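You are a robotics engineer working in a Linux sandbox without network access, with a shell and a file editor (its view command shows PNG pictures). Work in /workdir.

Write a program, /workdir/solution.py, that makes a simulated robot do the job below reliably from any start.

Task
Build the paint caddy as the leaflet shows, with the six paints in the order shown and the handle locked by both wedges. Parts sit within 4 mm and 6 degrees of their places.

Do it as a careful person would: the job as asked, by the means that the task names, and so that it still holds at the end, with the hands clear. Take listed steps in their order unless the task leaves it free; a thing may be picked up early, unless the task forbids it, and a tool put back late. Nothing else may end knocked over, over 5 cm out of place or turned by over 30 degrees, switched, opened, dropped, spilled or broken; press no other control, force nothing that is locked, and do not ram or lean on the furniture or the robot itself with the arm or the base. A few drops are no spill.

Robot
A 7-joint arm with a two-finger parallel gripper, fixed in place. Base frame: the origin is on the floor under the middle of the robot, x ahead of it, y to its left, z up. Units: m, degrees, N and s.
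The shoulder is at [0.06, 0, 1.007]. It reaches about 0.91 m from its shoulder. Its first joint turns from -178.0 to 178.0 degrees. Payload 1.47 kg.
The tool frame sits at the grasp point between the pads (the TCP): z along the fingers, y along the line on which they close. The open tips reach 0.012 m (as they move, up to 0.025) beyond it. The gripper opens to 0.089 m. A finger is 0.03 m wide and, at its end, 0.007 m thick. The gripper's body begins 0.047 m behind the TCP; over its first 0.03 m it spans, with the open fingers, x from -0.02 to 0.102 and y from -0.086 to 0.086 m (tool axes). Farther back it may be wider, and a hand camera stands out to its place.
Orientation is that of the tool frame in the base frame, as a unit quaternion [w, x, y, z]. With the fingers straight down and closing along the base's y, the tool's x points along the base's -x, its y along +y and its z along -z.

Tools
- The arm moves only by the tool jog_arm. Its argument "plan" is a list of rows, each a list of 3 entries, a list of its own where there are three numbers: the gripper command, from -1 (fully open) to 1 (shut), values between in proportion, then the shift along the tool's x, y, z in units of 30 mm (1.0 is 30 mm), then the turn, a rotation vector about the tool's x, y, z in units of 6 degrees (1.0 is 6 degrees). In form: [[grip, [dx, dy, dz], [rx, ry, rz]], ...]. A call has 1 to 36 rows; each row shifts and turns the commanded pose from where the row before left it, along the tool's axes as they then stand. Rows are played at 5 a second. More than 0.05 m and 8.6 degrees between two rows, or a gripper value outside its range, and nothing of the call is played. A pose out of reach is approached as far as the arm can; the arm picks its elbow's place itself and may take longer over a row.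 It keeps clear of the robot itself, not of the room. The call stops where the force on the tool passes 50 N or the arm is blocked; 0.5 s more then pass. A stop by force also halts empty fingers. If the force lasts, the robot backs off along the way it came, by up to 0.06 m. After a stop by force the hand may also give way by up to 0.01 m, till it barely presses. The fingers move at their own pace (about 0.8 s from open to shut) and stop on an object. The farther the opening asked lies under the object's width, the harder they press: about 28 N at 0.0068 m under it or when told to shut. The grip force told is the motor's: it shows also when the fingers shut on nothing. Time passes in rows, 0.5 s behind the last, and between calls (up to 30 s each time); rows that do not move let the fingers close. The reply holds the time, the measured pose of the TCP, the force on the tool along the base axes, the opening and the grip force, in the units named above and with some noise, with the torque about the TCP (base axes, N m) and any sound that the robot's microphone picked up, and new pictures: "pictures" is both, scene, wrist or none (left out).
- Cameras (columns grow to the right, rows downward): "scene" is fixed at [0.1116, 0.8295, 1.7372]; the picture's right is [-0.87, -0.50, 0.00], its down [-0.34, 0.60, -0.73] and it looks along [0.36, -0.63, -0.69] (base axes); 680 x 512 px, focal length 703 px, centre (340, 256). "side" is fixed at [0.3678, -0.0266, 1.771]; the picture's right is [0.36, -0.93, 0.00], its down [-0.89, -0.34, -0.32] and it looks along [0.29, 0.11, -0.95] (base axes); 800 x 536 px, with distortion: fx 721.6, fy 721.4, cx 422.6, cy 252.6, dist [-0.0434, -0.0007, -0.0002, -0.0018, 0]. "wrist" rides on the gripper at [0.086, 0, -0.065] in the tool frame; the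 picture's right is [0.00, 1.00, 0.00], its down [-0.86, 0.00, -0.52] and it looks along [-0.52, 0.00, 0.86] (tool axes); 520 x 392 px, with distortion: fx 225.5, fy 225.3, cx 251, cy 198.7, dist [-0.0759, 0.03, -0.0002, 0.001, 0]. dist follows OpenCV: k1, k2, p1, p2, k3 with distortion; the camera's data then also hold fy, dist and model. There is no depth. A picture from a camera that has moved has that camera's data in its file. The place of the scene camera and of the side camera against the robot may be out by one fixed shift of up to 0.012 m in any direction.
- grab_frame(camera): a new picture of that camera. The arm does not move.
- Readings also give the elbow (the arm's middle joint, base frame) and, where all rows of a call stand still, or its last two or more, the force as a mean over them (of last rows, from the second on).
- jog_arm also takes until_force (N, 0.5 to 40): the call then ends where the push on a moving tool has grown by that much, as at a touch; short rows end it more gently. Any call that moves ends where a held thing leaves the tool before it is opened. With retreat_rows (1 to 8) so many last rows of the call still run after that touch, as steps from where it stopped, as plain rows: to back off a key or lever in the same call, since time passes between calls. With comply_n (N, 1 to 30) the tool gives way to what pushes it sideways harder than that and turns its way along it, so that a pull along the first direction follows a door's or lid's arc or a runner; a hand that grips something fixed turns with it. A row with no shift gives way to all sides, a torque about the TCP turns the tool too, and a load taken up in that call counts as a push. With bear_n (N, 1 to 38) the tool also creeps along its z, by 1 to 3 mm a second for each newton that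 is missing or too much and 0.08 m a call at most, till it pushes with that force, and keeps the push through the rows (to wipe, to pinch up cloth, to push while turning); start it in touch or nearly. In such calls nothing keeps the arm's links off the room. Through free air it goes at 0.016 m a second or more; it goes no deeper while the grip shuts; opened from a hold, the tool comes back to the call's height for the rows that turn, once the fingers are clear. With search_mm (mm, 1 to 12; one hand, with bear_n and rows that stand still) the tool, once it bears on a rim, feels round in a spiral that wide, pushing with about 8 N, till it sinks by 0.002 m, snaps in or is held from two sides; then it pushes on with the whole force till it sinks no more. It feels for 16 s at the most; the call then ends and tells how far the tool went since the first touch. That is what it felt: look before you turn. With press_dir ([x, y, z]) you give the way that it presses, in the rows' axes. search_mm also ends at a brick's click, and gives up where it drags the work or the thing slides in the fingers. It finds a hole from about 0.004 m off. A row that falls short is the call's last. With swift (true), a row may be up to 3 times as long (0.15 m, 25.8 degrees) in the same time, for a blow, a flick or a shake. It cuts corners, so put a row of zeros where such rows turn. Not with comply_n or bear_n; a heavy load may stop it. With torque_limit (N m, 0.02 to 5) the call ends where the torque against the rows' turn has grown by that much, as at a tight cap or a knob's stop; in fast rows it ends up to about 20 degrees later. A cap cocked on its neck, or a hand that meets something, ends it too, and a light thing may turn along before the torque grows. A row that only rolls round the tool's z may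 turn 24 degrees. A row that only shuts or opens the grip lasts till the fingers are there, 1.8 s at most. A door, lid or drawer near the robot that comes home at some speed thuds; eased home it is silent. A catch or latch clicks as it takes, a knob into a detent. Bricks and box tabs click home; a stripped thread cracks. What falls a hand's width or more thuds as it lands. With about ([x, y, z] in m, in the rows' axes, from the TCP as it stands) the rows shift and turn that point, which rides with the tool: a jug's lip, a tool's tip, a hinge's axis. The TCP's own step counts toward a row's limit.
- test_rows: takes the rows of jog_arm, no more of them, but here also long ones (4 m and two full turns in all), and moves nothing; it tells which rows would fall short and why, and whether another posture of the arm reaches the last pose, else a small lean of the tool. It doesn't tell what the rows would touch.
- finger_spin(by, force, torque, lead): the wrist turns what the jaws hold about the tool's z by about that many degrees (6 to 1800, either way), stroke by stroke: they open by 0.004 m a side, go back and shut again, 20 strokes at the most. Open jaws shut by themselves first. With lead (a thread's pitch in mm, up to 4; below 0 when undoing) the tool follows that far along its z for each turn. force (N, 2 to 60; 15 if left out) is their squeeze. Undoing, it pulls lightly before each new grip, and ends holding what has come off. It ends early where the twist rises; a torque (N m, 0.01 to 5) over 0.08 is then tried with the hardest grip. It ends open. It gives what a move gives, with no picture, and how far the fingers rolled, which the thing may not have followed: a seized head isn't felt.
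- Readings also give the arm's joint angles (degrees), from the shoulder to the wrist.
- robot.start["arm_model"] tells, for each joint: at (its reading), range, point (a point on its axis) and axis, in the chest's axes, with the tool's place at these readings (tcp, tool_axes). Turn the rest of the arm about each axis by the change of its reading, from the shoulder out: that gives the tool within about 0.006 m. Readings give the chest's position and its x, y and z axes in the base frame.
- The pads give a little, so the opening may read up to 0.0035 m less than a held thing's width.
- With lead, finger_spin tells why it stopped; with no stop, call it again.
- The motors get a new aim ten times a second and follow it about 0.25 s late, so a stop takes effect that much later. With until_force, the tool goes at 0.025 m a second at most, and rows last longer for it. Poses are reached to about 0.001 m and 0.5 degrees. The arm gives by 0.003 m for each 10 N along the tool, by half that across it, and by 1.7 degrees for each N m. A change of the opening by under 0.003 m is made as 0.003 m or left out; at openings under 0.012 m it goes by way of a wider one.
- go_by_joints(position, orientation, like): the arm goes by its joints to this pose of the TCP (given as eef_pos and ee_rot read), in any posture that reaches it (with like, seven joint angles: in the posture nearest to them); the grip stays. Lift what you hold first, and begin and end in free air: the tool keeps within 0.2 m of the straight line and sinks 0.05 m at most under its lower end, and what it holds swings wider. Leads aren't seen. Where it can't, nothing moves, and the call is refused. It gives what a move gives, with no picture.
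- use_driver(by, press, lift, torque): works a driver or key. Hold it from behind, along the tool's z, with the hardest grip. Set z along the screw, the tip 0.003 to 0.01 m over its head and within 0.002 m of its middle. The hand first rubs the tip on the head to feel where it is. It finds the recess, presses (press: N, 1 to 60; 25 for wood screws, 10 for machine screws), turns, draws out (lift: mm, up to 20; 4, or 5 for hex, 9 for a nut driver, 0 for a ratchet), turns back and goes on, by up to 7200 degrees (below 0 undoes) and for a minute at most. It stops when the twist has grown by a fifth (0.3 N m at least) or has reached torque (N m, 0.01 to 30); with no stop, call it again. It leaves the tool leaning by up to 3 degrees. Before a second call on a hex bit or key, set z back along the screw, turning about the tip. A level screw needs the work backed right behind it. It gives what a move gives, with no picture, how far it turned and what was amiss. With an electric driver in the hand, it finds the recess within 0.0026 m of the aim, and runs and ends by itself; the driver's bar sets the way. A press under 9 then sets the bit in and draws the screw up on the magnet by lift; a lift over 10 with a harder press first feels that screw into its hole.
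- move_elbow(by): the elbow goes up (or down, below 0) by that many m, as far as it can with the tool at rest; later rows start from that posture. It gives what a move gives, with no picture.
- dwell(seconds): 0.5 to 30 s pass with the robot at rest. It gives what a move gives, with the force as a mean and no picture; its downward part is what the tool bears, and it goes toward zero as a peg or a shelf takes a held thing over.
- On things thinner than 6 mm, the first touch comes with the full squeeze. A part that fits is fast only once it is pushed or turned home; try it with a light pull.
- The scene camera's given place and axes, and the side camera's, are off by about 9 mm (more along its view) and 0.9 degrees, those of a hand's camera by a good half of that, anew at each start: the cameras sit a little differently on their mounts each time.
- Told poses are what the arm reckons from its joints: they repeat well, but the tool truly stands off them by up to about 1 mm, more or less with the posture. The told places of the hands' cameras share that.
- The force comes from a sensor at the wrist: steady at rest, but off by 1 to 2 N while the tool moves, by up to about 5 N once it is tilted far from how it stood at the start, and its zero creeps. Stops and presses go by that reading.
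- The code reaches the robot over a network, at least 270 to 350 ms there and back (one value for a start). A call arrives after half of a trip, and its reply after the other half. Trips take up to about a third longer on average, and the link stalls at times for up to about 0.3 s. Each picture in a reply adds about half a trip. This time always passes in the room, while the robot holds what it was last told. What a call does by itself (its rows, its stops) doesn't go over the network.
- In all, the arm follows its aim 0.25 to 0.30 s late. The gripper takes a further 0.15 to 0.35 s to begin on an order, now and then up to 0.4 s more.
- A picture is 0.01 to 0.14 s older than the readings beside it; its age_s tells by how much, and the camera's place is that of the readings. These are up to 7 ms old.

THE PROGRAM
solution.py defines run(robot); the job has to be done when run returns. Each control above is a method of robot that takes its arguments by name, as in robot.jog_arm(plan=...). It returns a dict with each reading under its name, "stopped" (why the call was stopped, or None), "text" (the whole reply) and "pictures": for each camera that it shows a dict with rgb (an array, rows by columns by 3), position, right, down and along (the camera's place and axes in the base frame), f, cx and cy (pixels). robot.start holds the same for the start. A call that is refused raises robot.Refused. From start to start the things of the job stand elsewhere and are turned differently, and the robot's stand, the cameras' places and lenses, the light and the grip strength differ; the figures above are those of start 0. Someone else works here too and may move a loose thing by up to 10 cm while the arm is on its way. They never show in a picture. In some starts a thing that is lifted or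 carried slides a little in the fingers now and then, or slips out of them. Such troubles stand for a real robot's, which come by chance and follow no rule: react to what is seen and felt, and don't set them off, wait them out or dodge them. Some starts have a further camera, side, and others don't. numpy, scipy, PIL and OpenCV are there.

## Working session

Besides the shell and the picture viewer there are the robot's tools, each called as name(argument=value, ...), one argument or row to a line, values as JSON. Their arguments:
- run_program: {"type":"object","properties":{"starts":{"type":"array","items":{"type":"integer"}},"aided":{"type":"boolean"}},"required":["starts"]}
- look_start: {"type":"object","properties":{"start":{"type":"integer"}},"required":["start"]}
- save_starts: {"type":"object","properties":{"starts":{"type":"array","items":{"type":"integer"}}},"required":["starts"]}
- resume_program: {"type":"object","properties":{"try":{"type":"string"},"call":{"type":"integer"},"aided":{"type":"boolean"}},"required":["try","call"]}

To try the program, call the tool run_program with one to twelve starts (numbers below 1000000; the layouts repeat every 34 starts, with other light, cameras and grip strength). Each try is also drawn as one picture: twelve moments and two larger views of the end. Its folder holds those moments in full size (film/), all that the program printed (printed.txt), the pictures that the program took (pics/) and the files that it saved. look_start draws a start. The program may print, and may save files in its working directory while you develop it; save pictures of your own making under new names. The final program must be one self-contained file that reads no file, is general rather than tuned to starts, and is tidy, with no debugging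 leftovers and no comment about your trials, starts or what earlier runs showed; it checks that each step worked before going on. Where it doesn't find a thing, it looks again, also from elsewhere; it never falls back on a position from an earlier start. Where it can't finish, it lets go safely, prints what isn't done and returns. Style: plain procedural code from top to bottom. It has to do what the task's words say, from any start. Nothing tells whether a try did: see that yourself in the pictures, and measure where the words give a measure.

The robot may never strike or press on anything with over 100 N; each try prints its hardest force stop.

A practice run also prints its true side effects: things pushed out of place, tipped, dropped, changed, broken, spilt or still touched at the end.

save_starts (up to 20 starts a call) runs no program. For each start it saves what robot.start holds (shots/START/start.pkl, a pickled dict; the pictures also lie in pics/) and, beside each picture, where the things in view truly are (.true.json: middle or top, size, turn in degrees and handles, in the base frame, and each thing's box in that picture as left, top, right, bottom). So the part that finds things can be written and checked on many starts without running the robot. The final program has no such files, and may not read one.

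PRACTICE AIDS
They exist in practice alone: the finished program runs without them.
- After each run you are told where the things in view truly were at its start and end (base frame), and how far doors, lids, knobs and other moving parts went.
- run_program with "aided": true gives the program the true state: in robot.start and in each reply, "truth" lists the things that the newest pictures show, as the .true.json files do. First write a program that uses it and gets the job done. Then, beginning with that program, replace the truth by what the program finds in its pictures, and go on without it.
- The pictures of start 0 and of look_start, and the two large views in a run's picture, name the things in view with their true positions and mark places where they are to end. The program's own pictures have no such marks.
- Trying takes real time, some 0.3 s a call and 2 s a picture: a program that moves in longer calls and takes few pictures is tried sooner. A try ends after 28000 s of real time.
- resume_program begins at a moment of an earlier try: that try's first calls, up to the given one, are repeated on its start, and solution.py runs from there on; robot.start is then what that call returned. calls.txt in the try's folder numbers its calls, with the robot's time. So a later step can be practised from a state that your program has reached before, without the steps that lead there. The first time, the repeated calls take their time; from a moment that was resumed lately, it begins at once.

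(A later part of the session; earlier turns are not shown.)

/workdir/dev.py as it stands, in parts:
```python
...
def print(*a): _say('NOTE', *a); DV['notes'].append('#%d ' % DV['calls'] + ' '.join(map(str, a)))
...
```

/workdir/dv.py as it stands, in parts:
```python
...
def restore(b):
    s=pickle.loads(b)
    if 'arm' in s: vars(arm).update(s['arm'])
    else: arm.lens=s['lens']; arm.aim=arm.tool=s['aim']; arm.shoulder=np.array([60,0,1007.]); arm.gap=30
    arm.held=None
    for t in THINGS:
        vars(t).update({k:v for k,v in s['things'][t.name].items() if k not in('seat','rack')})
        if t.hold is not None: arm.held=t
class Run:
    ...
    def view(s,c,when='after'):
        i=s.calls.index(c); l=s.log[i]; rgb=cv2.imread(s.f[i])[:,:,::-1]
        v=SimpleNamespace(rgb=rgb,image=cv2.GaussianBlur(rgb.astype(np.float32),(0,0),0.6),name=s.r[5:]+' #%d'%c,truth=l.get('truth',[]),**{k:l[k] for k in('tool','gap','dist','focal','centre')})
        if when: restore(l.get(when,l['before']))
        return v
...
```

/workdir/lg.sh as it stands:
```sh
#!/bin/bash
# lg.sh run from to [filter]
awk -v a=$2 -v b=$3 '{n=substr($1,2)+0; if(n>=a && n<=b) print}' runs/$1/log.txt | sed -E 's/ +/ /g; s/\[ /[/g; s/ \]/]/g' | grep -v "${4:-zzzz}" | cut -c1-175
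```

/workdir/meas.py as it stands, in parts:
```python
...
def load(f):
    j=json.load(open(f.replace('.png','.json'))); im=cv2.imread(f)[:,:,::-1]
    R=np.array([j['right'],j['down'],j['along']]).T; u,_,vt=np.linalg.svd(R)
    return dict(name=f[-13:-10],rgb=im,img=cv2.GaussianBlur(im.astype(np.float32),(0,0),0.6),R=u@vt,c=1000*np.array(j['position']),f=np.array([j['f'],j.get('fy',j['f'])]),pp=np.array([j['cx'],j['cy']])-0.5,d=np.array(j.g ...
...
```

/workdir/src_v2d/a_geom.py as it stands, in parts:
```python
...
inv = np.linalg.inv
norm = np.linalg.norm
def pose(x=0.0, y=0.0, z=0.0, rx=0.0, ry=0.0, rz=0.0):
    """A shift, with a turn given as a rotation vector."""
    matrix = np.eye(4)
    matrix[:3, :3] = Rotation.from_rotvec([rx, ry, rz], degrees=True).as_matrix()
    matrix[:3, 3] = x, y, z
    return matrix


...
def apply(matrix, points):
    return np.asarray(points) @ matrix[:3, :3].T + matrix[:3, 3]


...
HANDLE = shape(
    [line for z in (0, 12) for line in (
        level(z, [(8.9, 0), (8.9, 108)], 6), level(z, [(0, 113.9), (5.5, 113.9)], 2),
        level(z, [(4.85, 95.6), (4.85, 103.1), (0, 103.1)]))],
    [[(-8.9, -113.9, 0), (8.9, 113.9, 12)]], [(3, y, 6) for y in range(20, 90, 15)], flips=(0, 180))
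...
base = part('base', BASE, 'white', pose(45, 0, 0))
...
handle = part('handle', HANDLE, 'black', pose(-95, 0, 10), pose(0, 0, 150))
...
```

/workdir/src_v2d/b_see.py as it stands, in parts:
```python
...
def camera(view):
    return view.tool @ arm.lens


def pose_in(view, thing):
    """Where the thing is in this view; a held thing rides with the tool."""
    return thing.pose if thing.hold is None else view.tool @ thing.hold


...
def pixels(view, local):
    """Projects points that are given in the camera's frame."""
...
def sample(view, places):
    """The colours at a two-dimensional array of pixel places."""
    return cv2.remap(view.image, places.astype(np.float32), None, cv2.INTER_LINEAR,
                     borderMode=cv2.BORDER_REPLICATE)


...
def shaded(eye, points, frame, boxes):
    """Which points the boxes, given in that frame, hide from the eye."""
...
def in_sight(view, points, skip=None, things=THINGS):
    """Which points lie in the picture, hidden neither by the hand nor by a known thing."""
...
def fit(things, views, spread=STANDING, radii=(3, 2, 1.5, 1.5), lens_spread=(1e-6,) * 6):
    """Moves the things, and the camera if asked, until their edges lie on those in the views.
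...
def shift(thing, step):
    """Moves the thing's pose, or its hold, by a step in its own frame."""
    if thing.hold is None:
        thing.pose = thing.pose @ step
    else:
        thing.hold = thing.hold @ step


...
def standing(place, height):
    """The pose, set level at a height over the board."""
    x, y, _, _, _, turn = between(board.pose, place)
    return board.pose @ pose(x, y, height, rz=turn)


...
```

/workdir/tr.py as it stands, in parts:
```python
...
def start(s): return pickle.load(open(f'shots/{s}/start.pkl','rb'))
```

```bash
cd /workdir && sed -n 300,366p src/e_take.py; cat t23.py; cat t18.py; ls runs | tail -50 | tr '\n' ' '; df -h . | tail -1
```

```text
                if fits(heights, place @ way.tool, way):
                    return way, place
    return None


def put_at(thing, place):
    """Puts the held thing down there. Unless it then stands level, it has to be looked for."""
    def stand(view):
        follow_board([view])
        return min(equal_poses(thing, board.pose @ thing.rack), key=lambda same: apart(same, place))

    level_there = slant(place[:3, 2]) < 3 or slant(place[:3, 2]) > 177
    thing.tried.append(place @ inv(thing.hold))
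    carry_low(thing, pose(z=12) @ place)
    if thing.shape is WEDGE and level_there:
        place = lower_into(thing, stand, 24, 11)[0]
    carry(thing, pose(z=-12) @ place, step=1.2, force=3)
    let_go(thing, 14)
    thing.tried.pop()
    thing.pose = max(equal_poses(thing, place), key=lambda same: same[2, 2])
    thing.height, thing.lost = between(board.pose, thing.pose)[2], not level_there
    move(within_reach(arm.aim @ pose(z=-35)), step=4)


def put_down(thing):
    """Finds a place for the held thing and puts it there."""
    way = grasp(inv(thing.hold), arm.width, arm.width + 14)
    plan = plan_putting(thing, [(way, arm.aim)])
    if plan is None:
        raise Trouble('there is no place to put it down')
    put_at(thing, plan[1])


def roomier_steps(thing):
    """Steps along the board for which the thing has a free way, best first: by the number of
    grasps that there is room for after them."""
    bare, tight, steps = relief(thing, 0), relief(thing, 1), []
    ways = [(way, thing.pose @ way.slack @ way.tool) for way in other_grasps(thing.shape)]
    ways = [(way, tool) for way, tool in ways if tool[2, 2] < -0.8]

    def buried(step):
        return (clearances(bare, pose(*step) @ thing.pose, thing.shape.skin) < -2).mean()

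    own = np.degrees(np.angle(thing.pose[:2, 2 if thing.shape is PAINT else 1] @ [1, 1j]))
    for azimuth in np.r_[0:360:30, own, own + 180]:
        for length in range(6, 91, 6):
            step = apply(pose(rz=azimuth), [length, 0, 0])
            if buried(step) > buried([0]) + 0.002 or norm(rolling(thing, step)) > 13:
                break
            if length < 20 or length % 18 == 0:
                room = sum(fits(tight, pose(*step) @ tool, way) for way, tool in ways)
                astray = norm(whereabouts(thing) + step[:2] - (-50, 0)) / 500
                steps.append((room ** 0.5 - length / 100 - astray, azimuth, step))
    return [(azimuth, step) for _, azimuth, step in sorted(steps, key=lambda item: -item[0])]


def rolling(thing, step):
    """The part of a step that a thing makes by rolling; the finger on it has to go that much more."""
    axis = thing.pose[:3, 2]
    return step - axis * (step @ axis) if thing.shape is PAINT else 0 * step


def drag(thing):
    """Bears on a thing with the shut fingers and draws it to where the hand has more room."""
    middle, skin = apply(thing.pose, thing.shape.middle), apply(thing.pose, thing.shape.skin)
    top = skin[norm(skin[:, :2] - middle[:2], axis=1) < 15, 2].max()
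    heights, shut = relief(thing, 2), grasp(None, 0, 0)
from dv import *
R=Run('029_start21')
for c,true in ((475,0),(479,0),(491,17.5),(611,17.5),(569,17.5)):
  for d in (0,-10,10,17):
    v=R.view(c,'before'); handle.hold=None; handle.lost=False; handle.height=150
    handle.pose=base.pose@pose(0,d,150.1,rz=180); t0=time.time(); measure(handle,[v]); print(c,true,d,between(base.pose,handle.pose)[:3],'%.2f'%(time.time()-t0))
from dv import *
import sys
bad=0;n=0;t0=time.time()
for r,c,v,snap,cen,tilt,d in pickle.load(open('holds.pkl','rb')):
    v.image=cv2.GaussianBlur(v.rgb.astype(np.float32),(0,0),0.6); restore(snap); t=arm.held
    s=check_hold(t,v); p=v.tool@t.hold; e=v.tool[:3,:3].T@(cen-apply(p,t.shape.middle)); n+=1
    w=norm(e)>2.6 or abs(slant(p[:3,2])-tilt)>2.5; bad+=w
    if w or (len(sys.argv)>1 and norm(d)>2.8): print(r,c,t.name,'true',d.round(1),'err',e.round(1),'tilt %d/%.0f'%(tilt,slant(p[:3,2])),'sup %.2f'%support(t,[v]),'BAD' if w else '')
print(n,bad,time.time()-t0)
025_start16 025_start19 025_start21 025_start25 025_start28 025_start33 025_start5 025_start8 026_start25 027_start25 028_start25 029_start1 029_start11 029_start14 029_start16 029_start17 029_start19 029_start2 029_start20 029_start21 029_start25 029_start33 029_start6 030_start12 030_start14 030_start16 030_start20 030_start21 030_start22 030_start25 030_start27 030_start28 030_start3 030_start31 030_start8 031_start21 032_start31 033_start25 034_start34 034_start38 034_start39 034_start41 034_start43 034_start44 034_start47 034_start49 034_start52 034_start57 034_start58 034_start60 /dev/vda        252G  6.2G   75G   8% /
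```

```bash
cd /workdir && ./lg.sh 034_start38 190 240 '  fit' | head -70
```

```text
#191 t532 shut 50.8 25.9 [0.0, -0.2, -0.2]
#192 t534 move ok [55.76 -257.38 34.3 0.39 90.8 0.] err [0.05 0.34 0.51 -0.14 0.28 -0.11] F [-0.4, -0.2, -0.8] [0.04, -0.06, 0.01]
#192 t534 PUT back side [-26. 0. 63. -127.28 -0. 127.28] att [0.3 0.01 89.76]
#192 t534 ROUTE 1s 76 [56 -257 38 0] [2 -255 39 0] [-3 -224 39 27] [-36 -192 99 36] [-90 -147 131 36] [-135 -93 43 36] [-153 -76 43 70] [-95 -29 43 121] [-44 0 82 127] [-26 0 
#196 t572 move ok [-26.62 -1.16 81.73 127.1 0.11 -127.08] err [-1.22 -0.62 0.27 -0.01 -0.14 -0.24] F [-0.1, -0.3, -0.9] [0.05, -0.01, 0.01]
#197 t577 move STOP [-26.32 -1.17 62.43 127.1 0.11 -127.08] err [-1.22 -0.32 0.05 -0.01 -0.14 -0.24] F [0.0, -0.1, 0.0] [0.04, -0.01, 0.01]
#199 t581 --- step
#204 t590 truth caddy side [-50.82 0.27 63.] 90.0 90
#214 t609 fit work board [-0.26 -0.97 -0.26 0. 0. -0.02] sup 0.86 [-46.24 0.14 -0.96 0. -0. 0.1]
#214 t609 fit base [-0.05 0.59 0.13 0. -0. 0.04] sup 0.64 board 0.86
#214 t609 fit base [-0.05 -0.11 0.14 0. -0. 0.03] sup 0.64 board 0.86
#214 t609 SPOT back side True 26s sup 0.82
#214 t609 SETTLED mid [-51.16 -0.08 64.11] rot [0.35 -88.61 0.28] slant 89 height None
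#214 t609 --- step
#214 t609 TAKE back side tool [0. 0. 65.04 127.28 -127.28 -0.] w 6 47.6 slack 16.0 att [0.25 -72.61 -89.87]
#217 t635 SHORT out of reach, approached as far as the arm can: row 10 (row 10: joint 6 at its end (1 is at the shoulder); short by 0.009 m and 5.0 degrees)
#217 t635 move STOP [-154.72 -1. 111.82 53.11 -52.54 -78.09] err [0. -0. 0. 0. 0. 0.] F [-1.4, -1.9, 0.2] [0.13, -0.07, 0.24]
#217 t635 NOTE back side: the arm was stopped on its way
#217 t635 --- step
#217 t635 TAKE back side tool [0. 0. 65.04 127.28 127.28 0.] w 6 47.6 slack 16.0 att [0.25 -72.61 90.13]
#218 t640 SHORT out of reach, approached as far as the arm can: row 4 (row 4: joint 6 at its end (1 is at the shoulder); short by 0.008 m and 0.0 degrees)
#218 t640 move STOP [-173.72 0.03 120.22 52.68 -52.77 -78.05] err [0. 0. 0. 0. -0. 0.] F [-1.0, -1.8, -0.2] [0.12, -0.1, 0.24]
#219 t642 SHORT out of reach, approached as far as the arm can: row 5 (row 5: joint 7 at its end (1 is at the shoulder); short by 0.008 m and 4.0 degrees)
#219 t642 move STOP [-174.03 0.55 170.12 32.96 -32.35 -85.33] err [0. 0. 0. -0. 0. 0.] F [-0.9, -1.2, -0.3] [0.15, -0.13, 0.12]
#219 t642 NOTE back side: the arm was stopped on its way
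#219 t642 --- step
#219 t642 TAKE back side tool [0. 0.93 56.21 119.27 -119.27 15.7] w 6 54.0 slack 20.0 att [-18.94 -66.71 -100.13]
#220 t646 SHORT out of reach, approached as far as the arm can: row 1 (row 1: joint 7 at its end (1 is at the shoulder); short by 0.005 m and 0.0 degrees)
#220 t646 move STOP [-176.23 -0.25 171.62 32.69 -32.34 -85.45] err [0. -0. -0. 0. -0. -0.] F [-0.9, -1.1, -0.3] [0.15, -0.14, 0.11]
#221 t647 SHORT out of reach, approached as far as the arm can: row 2 (row 2: joint 7 at its end (1 is at the shoulder); short by 0.013 m and 7.0 degrees)
#221 t647 move STOP [-176.13 -0.05 171.62 32.81 -32.2 -85.28] err [0. 0. 0. 0. -0. -0.] F [-0.6, -1.1, -0.4] [0.14, -0.12, 0.11]
#221 t647 NOTE back side: the arm was stopped on its way
#221 t647 --- step
#221 t647 TAKE back side tool [0. 0.93 56.21 119.27 119.27 -15.7] w 6 54.0 slack 20.0 att [-18.94 -66.71 79.87]
#222 t651 SHORT out of reach, approached as far as the arm can: row 1 (row 1: joint 7 at its end (1 is at the shoulder); short by 0.005 m and 0.0 degrees)
#222 t651 move STOP [-177.53 -0.56 172.62 32.81 -32.2 -85.28] err [0. 0. 0. 0. -0. -0.] F [-0.7, -1.1, -0.3] [0.14, -0.12, 0.1]
#223 t652 SHORT out of reach, approached as far as the arm can: row 2 (row 2: joint 7 at its end (1 is at the shoulder); short by 0.013 m and 7.0 degrees)
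#223 t652 move STOP [-177.53 -0.66 172.52 32.81 -32.2 -85.28] err [-0. 0. -0. 0. -0. -0.] F [-0.6, -1.1, -0.2] [0.14, -0.1, 0.1]
#223 t652 NOTE back side: the arm was stopped on its way
#224 t654 SHORT out of reach, approached as far as the arm can: row 1 (row 1: joint 7 at its end (1 is at the shoulder); short by 0.005 m and 0.0 degrees)
#224 t654 move STOP [-179.42 -1.47 174.72 32.82 -32.34 -85.43] err [0. 0. 0. 0. -0. 0.] F [-0.7, -1.3, -0.4] [0.17, -0.12, 0.14]
#225 t655 SHORT out of reach, approached as far as the arm can: row 2 (row 2: joint 7 at its end (1 is at the shoulder); short by 0.013 m and 7.0 degrees)
#225 t655 move STOP [-179.43 -1.37 174.62 32.81 -32.2 -85.28] err [-0. 0. -0. 0. -0. -0.] F [-0.8, -1.4, -0.4] [0.18, -0.13, 0.14]
#225 t655 NOTE Stopped: the arm was stopped on its way
#225 t655 NOTE Not done: back side, divider, deck, green paint, blue paint, purple paint, red paint, orange paint, yellow paint, handle, left wedge, right wedge
#225 t655 end ['back side', 'divider', 'deck', 'green paint', 'blue paint', 'purple paint', 'red paint', 'orange paint', 'yellow paint', 'handle', 'left wedge', 'right wedge']
```

```bash
cd /workdir && python -c "
import pickle,glob
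s=pickle.load(open(sorted(glob.glob('shots/*/start.pkl'))[0],'rb'))
for k,v in s['arm_model'].items(): print(k,v)
"; grep -h 'SHORT' runs/0{25,29,30,32,34}*/log.txt | sed -E 's/.*\(row [0-9]+: //' | sed -E 's/;.*//' | sort | uniq -c; grep -c SHORT runs/0{25,29,30,32,34}*/log.txt | grep -v ':0'; sed -n '214,218p' runs/034_start38/calls.txt | cut -c1-400
```

```text
at [81.75, -59.38, -47.35, 123.23, -40.34, 102.09, -137.19]
range [[-175.0, 175.0], [-116.0, 118.0], [-175.0, 175.0], [-3.0, 181.0], [-175.0, 175.0], [-95.0, 178.0], [-175.0, 175.0]]
point [[0.06, 0.0, 0.0], [0.06, 0.0, 0.0], [0.0238, -0.2495, 0.1492], [0.0647, -0.2371, 0.1798], [0.3356, -0.0549, 0.309], [0.3356, -0.0549, 0.309], [0.3913, -0.0033, 0.212]]
axis [[0.0, 0.0, 1.0], [-0.9897, 0.1434, 0.0], [-0.1234, -0.8517, 0.5094], [-0.6167, 0.468, 0.633], [0.7179, 0.6641, 0.2085], [-0.679, 0.7341, -0.0002], [-0.0006, -0.0008, -1.0]]
slides [False, False, False, False, False, False, False]
tcp [0.3912, -0.0035, 0.0622]
tool_axes [[-1.0, 0.0007, 0.0006], [0.0007, 1.0, -0.0008], [-0.0006, -0.0008, -1.0]]
      2 joint 6 at its end (1 is at the shoulder)
      7 joint 7 at its end (1 is at the shoulder)
      2 the arm would meet the robot's body
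runs/029_start6/log.txt:1
runs/032_start31/log.txt:1
runs/034_start38/log.txt:9
214 609.0 s jog_arm
215 630.3 s go_by_joints
216 632.5 s jog_arm
217 635.4 s jog_arm
218 639.8 s jog_arm
```

```bash
cd /workdir && cat > t26.py <<'E'
from dv import *
out=[]
for r in sorted(glob.glob('runs/0[23][0459]_*')):
    r=r[5:]
    if r[:3] not in('025','029','030','034'): continue
    try: R=Run(r)
    except Exception as e: continue
    for l in R.log:
        tr=[t for t in l.get('truth',[]) if 'handle' in t['name']]
        if not tr: continue
        try: restore(l['before'])
        except Exception as e: continue
        if handle.pose is None or base.pose is None or handle.lost: continue
        v=SimpleNamespace(tool=l['tool']); p=pose_in(v,handle); cen=1000*np.array(tr[0]['centre'])
        if handle.hold is None and (handle.height!=150 or tr[0]['tilt']>2): continue
        if norm(cen-apply(p,HANDLE.middle))>30: continue
        v=R.view(l['call'],None); del v.image
        out.append((r,l['call'],v,l['before'],cen,tr[0]['tilt']))
print(len(out), sum(pickle.loads(o[3])['held']=='handle' for o in out))
pickle.dump(out,open('handles.pkl','wb'))
E
python t26.py; ls -la handles.pkl; ./lg.sh 029_start6 0 9999 | grep -B3 -A2 SHORT; ./lg.sh 032_start31 0 9999 | grep -B3 -A2 SHORT
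```

```text
1126 207
-rw-r--r-- 1 agent agent 714270038 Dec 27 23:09 handles.pkl
#277 t737 SETTLED mid [-116.74 95.01 15.83] rot [0.22 -59.21 0.93] slant 59 height None
#277 t737 --- step
#277 t737 TAKE divider tool [0. 50. 59.04 127.28 -127.28 -0.] w 6 22.0 slack 0.0 att [0.64 -59.2 -89.07]
#280 t760 SHORT out of reach, approached as far as the arm can: row 6 (row 6: the arm would meet the robot's body; short by 0.011 m and 4.0 degrees)
#280 t760 move STOP [-207.49 143.71 122.14 31.97 -31.76 -84.84] err [0. 0. 0. 0. -0. 0.] F [1.0, -0.9, -1.3] [0.12, -0.02, 0.09]
#280 t760 NOTE divider: the arm was stopped on its way
#168 t478 SETTLED mid [-50.62 0.97 63.24] rot [126.05 0.18 -127.76] slant 89 height None
#168 t478 --- step
#168 t478 TAKE front side tool [0. 0. 59.04 127.28 127.28 0.] w 6 54.0 slack -20.0 att [0.43 -69.22 -89.34]
#171 t502 SHORT out of reach, approached as far as the arm can: row 7 (row 7: the arm would meet the robot's body; short by 0.015 m and 8.0 degrees)
#171 t502 move STOP [-146.41 0.28 153.16 35.32 -35.32 -84.13] err [-0. 0. 0. 0. -0. 0.] F [0.7, 0.0, 0.2] [-0.03, 0.1, 0.01]
#171 t502 NOTE front side: the arm was stopped on its way
```

```bash
cd /workdir && sed -i "s/v=R.view(l\['call'\],None); del v.image/v=R.view(l['call'],None); del v.image, v.rgb, v.truth; v.file=R.f[R.calls.index(l['call'])]/" t26.py && python t26.py && ls -la handles.pkl && cat > t27.py <<'E'
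from dv import *
H=pickle.load(open('handles.pkl','rb'))
def load(v):
    v.rgb=cv2.imread(v.file)[:,:,::-1]; v.image=cv2.GaussianBlur(v.rgb.astype(np.float32),(0,0),0.6)
rows=[]
for r,c,v,snap,cen,tilt in H[::2]:
    load(v); restore(snap)
    p=pose_in(v,handle); d=apply(inv(p),cen)-HANDLE.middle
    shift(handle,pose(y=d[1]))
    frame,eye=pose_in(v,handle),camera(v)[:3,3]
    pr=apply(frame,[(x,y,6) for x in(-6.5,6.5) for y in np.r_[-140:-86,87:141]]); pr=pr[in_sight(v,pr,handle)]
    if len(pr)<10: del v.rgb,v.image; continue
    b=sample(v,pixels(v,apply(inv(camera(v)),pr))[None])[0].max(axis=1)/255
    a=[shaded(eye,2*pr-eye,frame@pose(y=s),HANDLE.boxes) for s in(-2.5,2.5)]
    i,o=a[0]&a[1],~(a[0]|a[1]); V=v.image.max(axis=2)/255
    if i.sum()>4 and o.sum()>4: rows.append((r,c,handle.hold is not None,np.percentile(b[i],50),np.percentile(b[i],85),np.percentile(b[o],15),np.percentile(b[o],50),np.percentile(V,50),np.percentile(V,85)))
    del v.rgb,v.image
pickle.dump(rows,open('t27.pkl','wb'))
import collections
by=collections.defaultdict(list)
for x in rows: by[x[0]].append(x[3:])
for r,a in by.items():
    a=np.array(a); print(r,len(a),'in50 max %.2f  in85 max %.2f  out15 min %.2f out50 min %.2f  V50 %.2f V85 %.2f..%.2f'%(a[:,0].max(),a[:,1].max(),a[:,2].min(),a[:,3].min(),a[:,4].mean(),a[:,5].min(),a[:,5].max()))
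E
python t27.py
```

```text
1126 207
-rw-r--r-- 1 agent agent 23049452 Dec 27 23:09 handles.pkl
025_start10 6 in50 max 0.18  in85 max 0.22  out15 min 0.43 out50 min 0.47  V50 0.59 V85 0.69..0.82
025_start12 8 in50 max 0.28  in85 max 0.38  out15 min 0.64 out50 min 0.71  V50 0.62 V85 0.72..0.82
025_start13 9 in50 max 0.38  in85 max 0.63  out15 min 0.48 out50 min 0.55  V50 0.62 V85 0.71..0.81
025_start28 7 in50 max 0.22  in85 max 0.28  out15 min 0.59 out50 min 0.60  V50 0.70 V85 0.74..0.84
025_start5 7 in50 max 0.30  in85 max 0.31  out15 min 0.53 out50 min 0.60  V50 0.66 V85 0.75..0.84
025_start8 12 in50 max 0.28  in85 max 0.42  out15 min 0.44 out50 min 0.47  V50 0.62 V85 0.65..0.82
029_start1 9 in50 max 0.29  in85 max 0.40  out15 min 0.46 out50 min 0.55  V50 0.62 V85 0.70..0.90
029_start11 10 in50 max 0.27  in85 max 0.65  out15 min 0.57 out50 min 0.59  V50 0.60 V85 0.69..0.82
029_start17 6 in50 max 0.20  in85 max 0.26  out15 min 0.48 out50 min 0.53  V50 0.62 V85 0.70..0.79
029_start19 7 in50 max 0.24  in85 max 0.31  out15 min 0.45 out50 min 0.48  V50 0.56 V85 0.63..0.81
029_start2 8 in50 max 0.31  in85 max 0.34  out15 min 0.51 out50 min 0.57  V50 0.66 V85 0.70..0.86
029_start20 12 in50 max 0.28  in85 max 0.34  out15 min 0.50 out50 min 0.52  V50 0.67 V85 0.68..0.82
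029_start21 56 in50 max 0.24  in85 max 0.28  out15 min 0.51 out50 min 0.53  V50 0.59 V85 0.65..0.82
029_start33 10 in50 max 0.31  in85 max 0.36  out15 min 0.44 out50 min 0.52  V50 0.62 V85 0.70..0.82
029_start6 8 in50 max 0.34  in85 max 0.64  out15 min 0.48 out50 min 0.58  V50 0.62 V85 0.72..0.84
030_start12 9 in50 max 0.26  in85 max 0.32  out15 min 0.56 out50 min 0.64  V50 0.65 V85 0.68..0.90
030_start14 16 in50 max 0.35  in85 max 0.48  out15 min 0.54 out50 min 0.64  V50 0.77 V85 0.84..0.98
030_start16 6 in50 max 0.33  in85 max 0.41  out15 min 0.62 out50 min 0.68  V50 0.67 V85 0.70..0.88
030_start22 13 in50 max 0.27  in85 max 0.28  out15 min 0.55 out50 min 0.60  V50 0.63 V85 0.73..0.89
030_start27 13 in50 max 0.29  in85 max 0.30  out15 min 0.48 out50 min 0.48  V50 0.60 V85 0.62..0.79
030_start28 9 in50 max 0.21  in85 max 0.21  out15 min 0.63 out50 min 0.64  V50 0.69 V85 0.75..0.86
030_start3 12 in50 max 0.45  in85 max 0.57  out15 min 0.36 out50 min 0.40  V50 0.52 V85 0.60..0.80
030_start8 7 in50 max 0.30  in85 max 0.30  out15 min 0.52 out50 min 0.57  V50 0.60 V85 0.70..0.75
034_start34 10 in50 max 0.71  in85 max 0.76  out15 min 0.55 out50 min 0.58  V50 0.71 V85 0.80..0.91
034_start39 11 in50 max 0.27  in85 max 0.31  out15 min 0.47 out50 min 0.51  V50 0.58 V85 0.66..0.80
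034_start41 8 in50 max 0.16  in85 max 0.22  out15 min 0.48 out50 min 0.51  V50 0.61 V85 0.66..0.82
034_start43 18 in50 max 0.32  in85 max 0.34  out15 min 0.55 out50 min 0.56  V50 0.67 V85 0.74..0.92
034_start44 4 in50 max 0.69  in85 max 0.73  out15 min 0.24 out50 min 0.28  V50 0.57 V85 0.66..0.70
034_start47 12 in50 max 0.31  in85 max 0.32  out15 min 0.49 out50 min 0.65  V50 0.64 V85 0.71..0.90
034_start49 9 in50 max 0.36  in85 max 0.38  out15 min 0.49 out50 min 0.55  V50 0.70 V85 0.77..0.89
034_start52 7 in50 max 0.34  in85 max 0.35  out15 min 0.57 out50 min 0.58  V50 0.66 V85 0.69..0.87
034_start57 8 in50 max 0.30  in85 max 0.49  out15 min 0.43 out50 min 0.46  V50 0.61 V85 0.71..0.79
034_start60 28 in50 max 0.38  in85 max 0.48  out15 min 0.56 out50 min 0.66  V50 0.77 V85 0.79..1.00
```

```bash
cd /workdir && cat > t28.py <<'E'
from dv import *
import collections
H=pickle.load(open('handles.pkl','rb'))
def load(v):
    v.rgb=cv2.imread(v.file)[:,:,::-1]; v.image=cv2.GaussianBlur(v.rgb.astype(np.float32),(0,0),0.6)
cnt=collections.Counter(); rows=[]
steps=np.arange(-50,51)/2
for r,c,v,snap,cen,tilt in H:
    if pickle.loads(snap)['held']=='handle': continue
    cnt[r]+=1
    if cnt[r]>14: continue
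    load(v); restore(snap)
    p=pose_in(v,handle); d=apply(inv(p),cen)-HANDLE.middle
    shift(handle,pose(y=d[1])); handle.pose=standing(handle.pose,150); fit([handle],[v],(5,1e-3,.4,1e-3,1e-3,3))
    frame,eye=pose_in(v,handle),camera(v)[:3,3]
    pr=apply(frame,[(x,y,6) for x in(-6.5,6.5) for y in np.r_[-140:-86,87:141]]); pr=pr[in_sight(v,pr,handle)]
    if len(pr)>10:
        rgb=sample(v,pixels(v,apply(inv(camera(v)),pr))[None])[0]
        a=np.array([shaded(eye,2*pr-eye,frame@pose(y=s),HANDLE.boxes) for s in steps])
        rows.append((r,c,rgb,a,np.percentile(v.image.max(axis=2),[50,85]),d[1]))
    del v.rgb,v.image
pickle.dump(rows,open('t28.pkl','wb')); print(len(rows))
E
python t28.py; cat > t29.py <<'E'
import pickle,numpy as np,cv2
rows=pickle.load(open('t28.pkl','rb')); steps=np.arange(-50,51)/2
def ev(name,f,show=False):
    adv=[];gain=[]
    for r,c,rgb,a,V,d in rows:
        h,s,b=cv2.cvtColor(rgb[None]/255,cv2.COLOR_RGB2HSV)[0].T
        dark=f(s,b,V/255).astype(float)
        sc=(a*dark+(1-a)*(1-dark)).sum(axis=1)/2
        near=sc[abs(steps)<=2].max(); far=sc[abs(steps)>3].max()
        adv.append(far-near); gain.append(near-max(sc[30],sc[70]))
        if show and far-near>2: print('   ',r,c,'%.1f'%(far-near),steps[sc.argmax()],'d %.1f'%d)
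    adv=np.array(adv);gain=np.array(gain); print(name,'false>0',(adv>0).sum(),'>2',(adv>2).sum(),'>5',(adv>5).sum(),'max %.1f'%adv.max(),'gain>5',(gain>5).sum(),'of',len(adv))
ev('0.35',lambda s,b,V:b<0.35)
ev('0.42',lambda s,b,V:b<0.42)
for k in(.45,.5,.55,.6,.65): ev('%.2fV85'%k,lambda s,b,V:b<k*V[1])
for k in(.6,.7,.8): ev('%.2fV50'%k,lambda s,b,V:b<k*V[0])
ev('soft',lambda s,b,V:np.clip((0.7-b/V[1])/0.25,0,1),1)
ev('sat',lambda s,b,V:b<V[1]*(0.7-0.6*s.clip(0,.4)),1)
E
python t29.py
```

```text
325
0.35 false>0 18 >2 10 >5 9 max 16.0 gain>5 270 of 325
0.42 false>0 3 >2 0 >5 0 max 1.0 gain>5 290 of 325
0.45V85 false>0 5 >2 0 >5 0 max 2.0 gain>5 288 of 325
0.50V85 false>0 4 >2 0 >5 0 max 2.0 gain>5 290 of 325
0.55V85 false>0 4 >2 0 >5 0 max 2.0 gain>5 290 of 325
0.60V85 false>0 3 >2 0 >5 0 max 2.0 gain>5 288 of 325
0.65V85 false>0 6 >2 3 >5 2 max 8.0 gain>5 285 of 325
0.60V50 false>0 4 >2 0 >5 0 max 2.0 gain>5 290 of 325
0.70V50 false>0 4 >2 0 >5 0 max 2.0 gain>5 290 of 325
0.80V50 false>0 7 >2 1 >5 1 max 8.0 gain>5 285 of 325
soft false>0 3 >2 0 >5 0 max 2.0 gain>5 286 of 325
sat false>0 4 >2 0 >5 0 max 2.0 gain>5 290 of 325
```

```bash
cd /workdir && ./lg.sh 034_start58 160 190 'fit work' | head -60; ./lg.sh 034_start44 425 452 '  fit' | head -50
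```

```text
#165 t449 fit divider [0.25 0. -0.17 -0. -0. -0.02] sup 1.00 [66.17 254.81 -0.14 0. 0. -0.14]
#165 t449 fit divider [0.02 0.2 -0.13 0. -0. -0.01] sup 1.00 [66.19 255.01 -0.28 0. 0. -0.15]
#167 t454 move ok [65.87 231.71 43.13 -0.12 0.12 89.85] err [-0.3 -0.25 0.59 -0. -0.15 0.] F [0.5, -0.3, 0.2] [0.06, 0.07, 0.01]
#168 t455 fit divider [0.01 0. 0.07 0. 0. 0.03] sup 0.89 [66.19 255.01 0.1 0. 0. -0.12]
#168 t455 fit divider [-0. 0. 0.06 0. 0. -0.] sup 0.89 [66.19 255.01 0.16 0. 0. -0.12]
#170 t458 shut 6.0 26.9 [0.5, -0.6, 0.1]
#170 t458 ROUTE 0s 68 [66 255 31 0] [19 255 31 0] [-30 207 31 0] [-78 183 19 0] [-96 135 19 0] [-96 87 19 0] [-87 39 19 0] [-63 9 78 20] [-18 6 79 30] [0 0 78 30]
#173 t484 move ok [0.4 0.18 78.17 -0.09 0.12 29.94] err [-0. 0.52 -0.2 0.13 -0.05 0.06] F [0.2, -0.4, -0.6] [0.04, 0.03, 0.0]
#174 t485 HELD truth-est [-1. -0.85 1.52] yaw -60.0 tilt 3 est [-0.02 0.05 30.]
#174 t485 hold [0.01 -0.12 3.82 -0.01 -0. 0.05] sup 0.90 slid 3.8 turned 0.0 SLID
#174 t485 fit base [-0.24 -0.07 -0.47 -0. -0. 0.04] sup 0.83 board 0.78
#175 t489 move ok [-0.11 0.38 73.55 0.32 -0.01 0.49] err [0.11 0.08 -0.42 -0.01 0.32 -0.49] F [0.9, 0.1, 0.0] [0.34, -0.08, 0.53]
#176 t490 HELD truth-est [-0.97 -0.58 -2.31] yaw -89.0 tilt 2 est [0.22 0.06 0.11]
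#176 t490 hold [-0. -0.34 0. -0.02 -0. -0.35] sup 0.97 slid 3.8 turned 0.3 SLID
#176 t490 fit base [0.03 -0.48 -0.02 -0. -0. -1.21] sup 0.78 board 0.85
#176 t490 fit base [0.07 0.21 -0.03 -0. 0. 0.78] sup 0.75 board 0.85
#177 t492 move STOP [0.1 0.6 72.87 -0. 0.14 0.18] err [0.53 0.27 0.05 0.14 -0.02 0.05] F [0.5, -0.6, -0.1] [0.42, 0.0, 0.43]
#178 t493 move ok [-0.15 1.2 77.77 -0.25 0.38 -0.46] err [0.8 -0.31 1. 0.24 -0.24 0.65] F [0.1, 1.6, -2.7] [0.25, 0.08, 0.04]
#178 t493 NOTE divider: it does not go in
#178 t493 --- step
#178 t493 PUT divider [-89.46 -1.15 0.02 0. 0. 1.05] att [-0.16 0.02 89.9]
#178 t493 ROUTE 0s 17 [0 1 193 0] [-12 0 193 0] [-24 0 193 0] [-36 3 79 0] [-48 3 79 0] [-60 2 79 0] [-72 2 45 0] [-84 2 19 0] [-89 -1 19 1] [-89 -1 19 1]
#179 t507 move STOP [-68.51 3.15 65.9 0.32 0.14 -0.14] err [0.63 -0.71 -0.06 0. 0.32 0.32] F [0.6, -0.3, -0.4] [0.05, 0.09, 0.01]
#180 t509 move ok [-68.52 3.85 77.6 0.32 0.14 -0.14] err [0.7 -0.01 0.3 -0. -0. 0.] F [0.3, -0.7, -0.5] [-0.02, 0.05, 0.0]
#181 t510 truth caddy side [-92.72 1.34 42.37] -92.0 0
#181 t510 truth caddy side [0.32 -0.28 42.37] -92.0 0
#181 t510 HELD truth-est [-1.02 0.68 -2.64] yaw -92.0 tilt 0 est [0.39 0.04 -0.17]
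#181 t510 truth caddy base [-46.71 1.01 95.37] -92.0 0
#181 t510 hold [-0.01 0.34 -0. 0.02 0. 0.33] sup 0.93 slid 3.8 turned 0.0 SLID
#181 t510 PUT divider [-88.94 -29.14 0.02 0. 0. 1.05] att [-0.16 0.01 90.23]
#181 t510 ROUTE 0s 8 [-68 4 45 0] [-75 4 45 0] [-80 -2 36 0] [-86 -8 20 0] [-89 -11 20 1] [-92 -17 19 1] [-92 -23 19 1] [-89 -29 19 1] [-89 -29 19 1]
#182 t512 move STOP [-68.35 3.64 65.6 0.32 0.16 -0.48] err [0.14 -0.3 0.53 0.05 -0.03 -0.02] F [0.2, -0.2, 0.7] [0.02, 0.1, 0.0]
#183 t514 move ok [-68.42 3.83 77.7 0.32 -0.01 -0.48] err [0.2 -0.2 -0.1 -0.16 0. -0.] F [0.4, -0.5, -0.3] [0.06, 0.07, 0.0]
#184 t515 HELD truth-est [-1.81 -0.07 -3.06] yaw -92.0 tilt 0 est [0.35 0.07 -0.51]
#184 t515 hold [-0. -0.03 -0. -0. 0. 0.03] sup 0.93 slid 3.8 turned 0.1 SLID
#185 t517 move STOP [-68.87 3.73 65.6 0.32 0.16 -0.51] err [0.09 -0.3 -0.1 0.04 -0.01 -0.02] F [0.2, -0.5, 0.8] [0.07, 0.08, 0.01]
#186 t518 --- step
#434 t1119 fit work board [0.01 0.19 0.06 0. -0. 0.02] sup 0.90 [-45.7 -0.23 0.06 0. -0. -0.01]
#434 t1119 fit deck [0.05 -0.98 -0.02 -0. -0. 0.2] sup 0.80 [-0.06 -0.97 59.98 -0. -0. 0.18]
#434 t1119 fit deck [0.06 -0.28 -0.02 -0. -0. 0.2] sup 0.80 [-0.06 -0.98 59.98 -0. -0. 0.19]
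#434 t1119 fit base [0.25 -0.25 -0.1 0. 0. -0.09] sup 0.75 board 0.90
#434 t1119 SPOT handle True 14s sup 0.87
#434 t1119 SETTLED mid [-0.03 -141.65 151.09] rot [1.5 -9.87 179.51] slant 6 height None
#434 t1119 --- step
#434 t1119 TAKE handle tool [0. -25. 18. 127.28 -127.28 -0.] w 18 36 slack 0.0 att [6.3 0.97 -89.99]
#438 t1139 fit handle [0.02 -0.09 0.08 0.01 -0.66 -0.06] sup 0.89 [-0.1 -141.09 145.2 6.3 0.3 -0.3]
#440 t1144 move ok [-0.43 -168.23 159.88 4.85 5.34 -90.12] err [0.37 0.28 0.43 -0.01 -0.17 -0.08] F [0.4, 0.2, -0.4] [-0.06, 0.05, -0.02]
#441 t1145 fit handle [0.04 -0.11 0.05 0.02 -0.81 -0.06] sup 0.90 [-0.06 -141.2 145.24 6.32 -0.51 -0.41]
#443 t1148 shut 17.9 28.2 [0.5, 0.3, -0.5]
#444 t1150 move STOP [0.4 -140.59 150.12 0.57 -0. -0.06] err [0.11 -0.41 0.28 -0.05 0.1 0.01] F [0.2, 0.0, -0.6] [-0.03, 0.02, -0.02]
#445 t1152 HELD truth-est [1.25 0.19 -0.45] yaw -90.0 tilt 1 est [0.4 0.07 -0.01]
#445 t1152 hold [0.31 0.46 6.63 -0. 0. -0.08] sup 0.80 slid 6.7 turned 0.1 SLID
#445 t1152 fit deck [-0.31 -0.19 -0. 0. 0. -0.21] sup 0.25 [-0.56 0.07 60.09 -0. -0. -0.12]
#445 t1152 fit deck [0. 0.01 -0. 0. 0. 0.] sup 0.08 [7.46 1.63 60.1 -0. -0. -1.91]
#445 t1152 fit base [0.33 0.02 -0.03 0. -0. 0.04] sup 0.74 board 0.98
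#446 t1155 move STOP [0.34 -141.15 144.87 0.24 -0. 0.11] err [0.26 -0.24 -0.02 0.01 0.19 0.] F [0.4, 0.0, -1.3] [-0.08, 0.04, -0.02]
#447 t1156 HELD truth-est [1.9 0.61 -6.76] yaw -90.0 tilt 1 est [0.2 0.13 0.13]
#447 t1156 hold [0.08 0.03 -0. -0. 0. 0.02] sup 0.75 slid 6.7 turned 0.1 SLID
#447 t1156 fit deck [0.1 0.09 0. -0. -0. 0.23] sup 0.33 [-0.24 0.07 60.03 -0. 0. 0.19]
#447 t1156 fit deck [0.45 0. 0. 0. -0. -0.05] sup 0.33 [2.91 -1.45 60.03 -0. 0. -2.09]
#447 t1156 fit base [0.05 0.1 0.03 -0. -0. -0.01] sup 0.92 board 0.97
#448 t1159 move STOP [-0.19 -141.37 145.14 -0.16 0.25 -0.16] err [0.07 0.04 0.08 -0.18 0.45 0.1] F [0.5, 0.3, -1.4] [-0.1, 0.04, -0.03]
#449 t1160 HELD truth-est [0.97 -0.08 -6.57] yaw -90.0 tilt 0 est [-0.04 -0.18 0.01]
#449 t1160 hold [0.01 0. -0. -0. 0. 0.01] sup 0.75 slid 6.7 turned 0.1 SLID
#449 t1160 fit deck [-0.45 1.12 0. -0. -0. 0.24] sup 0.33 [-0.5 1.01 59.98 0. 0. 0.26]
#449 t1160 fit deck [0.42 -0.18 -0. 0. 0. 0.04] sup 0.17 [-1.05 -3.78 59.97 0. 0. 0.05]
#449 t1160 fit base [0.15 -0.09 -0.13 0. -0. 0.01] sup 0.78 board 0.98
#450 t1162 move STOP [-0.19 -141.58 145.13 -0.08 -0.32 -0.35] err [-0.56 0.13 0.25 0.26 0.2 0.06] F [0.7, 0.7, -2.3] [-0.16, 0.07, -0.04]
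#451 t1163 HELD truth-est [1.14 0.48 -6.31] yaw -90.0 tilt 0 est [-0.13 -0.22 -0.39]
#451 t1163 hold [-0. 0. -0. -0. 0. -0.01] sup 0.75 slid 6.7 turned 0.1 SLID
#451 t1163 fit deck [-0.2 0.11 -0. 0. 0. 0.01] sup 0.33 [-0.35 0.2 60.13 -0. 0. -0.]
#451 t1163 fit deck [-0.08 -0.01 0. -0. -0. -0.2] sup 0.25 [-0.98 -4.81 60.13 -0. 0. -0.21]
#451 t1163 fit base [0.16 -0.02 -0.1 0. -0. 0.01] sup 0.82 board 0.99
#451 t1163 NOTE handle: it jams in the windows
#451 t1163 --- step
#451 t1163 PUT handle [-139.94 0.61 10.1 -0. 0. -0.49] att [0.08 -0.01 -89.98]
#451 t1163 ROUTE 0s 38 [0 -142 193 0] [-24 -141 193 0] [-48 -141 128 0] [-72 -141 85 0] [-93 -126 19 0] [-99 -102 19 0] [-108 -78 29 0] [-131 -53 29 0] [-134 -29 29 0] [-134 -
#452 t1167 move STOP [-0.24 -141.92 160.12 -0.24 0.01 -0.19] err [-0.38 -0.03 0.58 -0.14 0.24 -0.15] F [0.0, 0.4, -3.3] [0.09, 0.09, 0.03]
```

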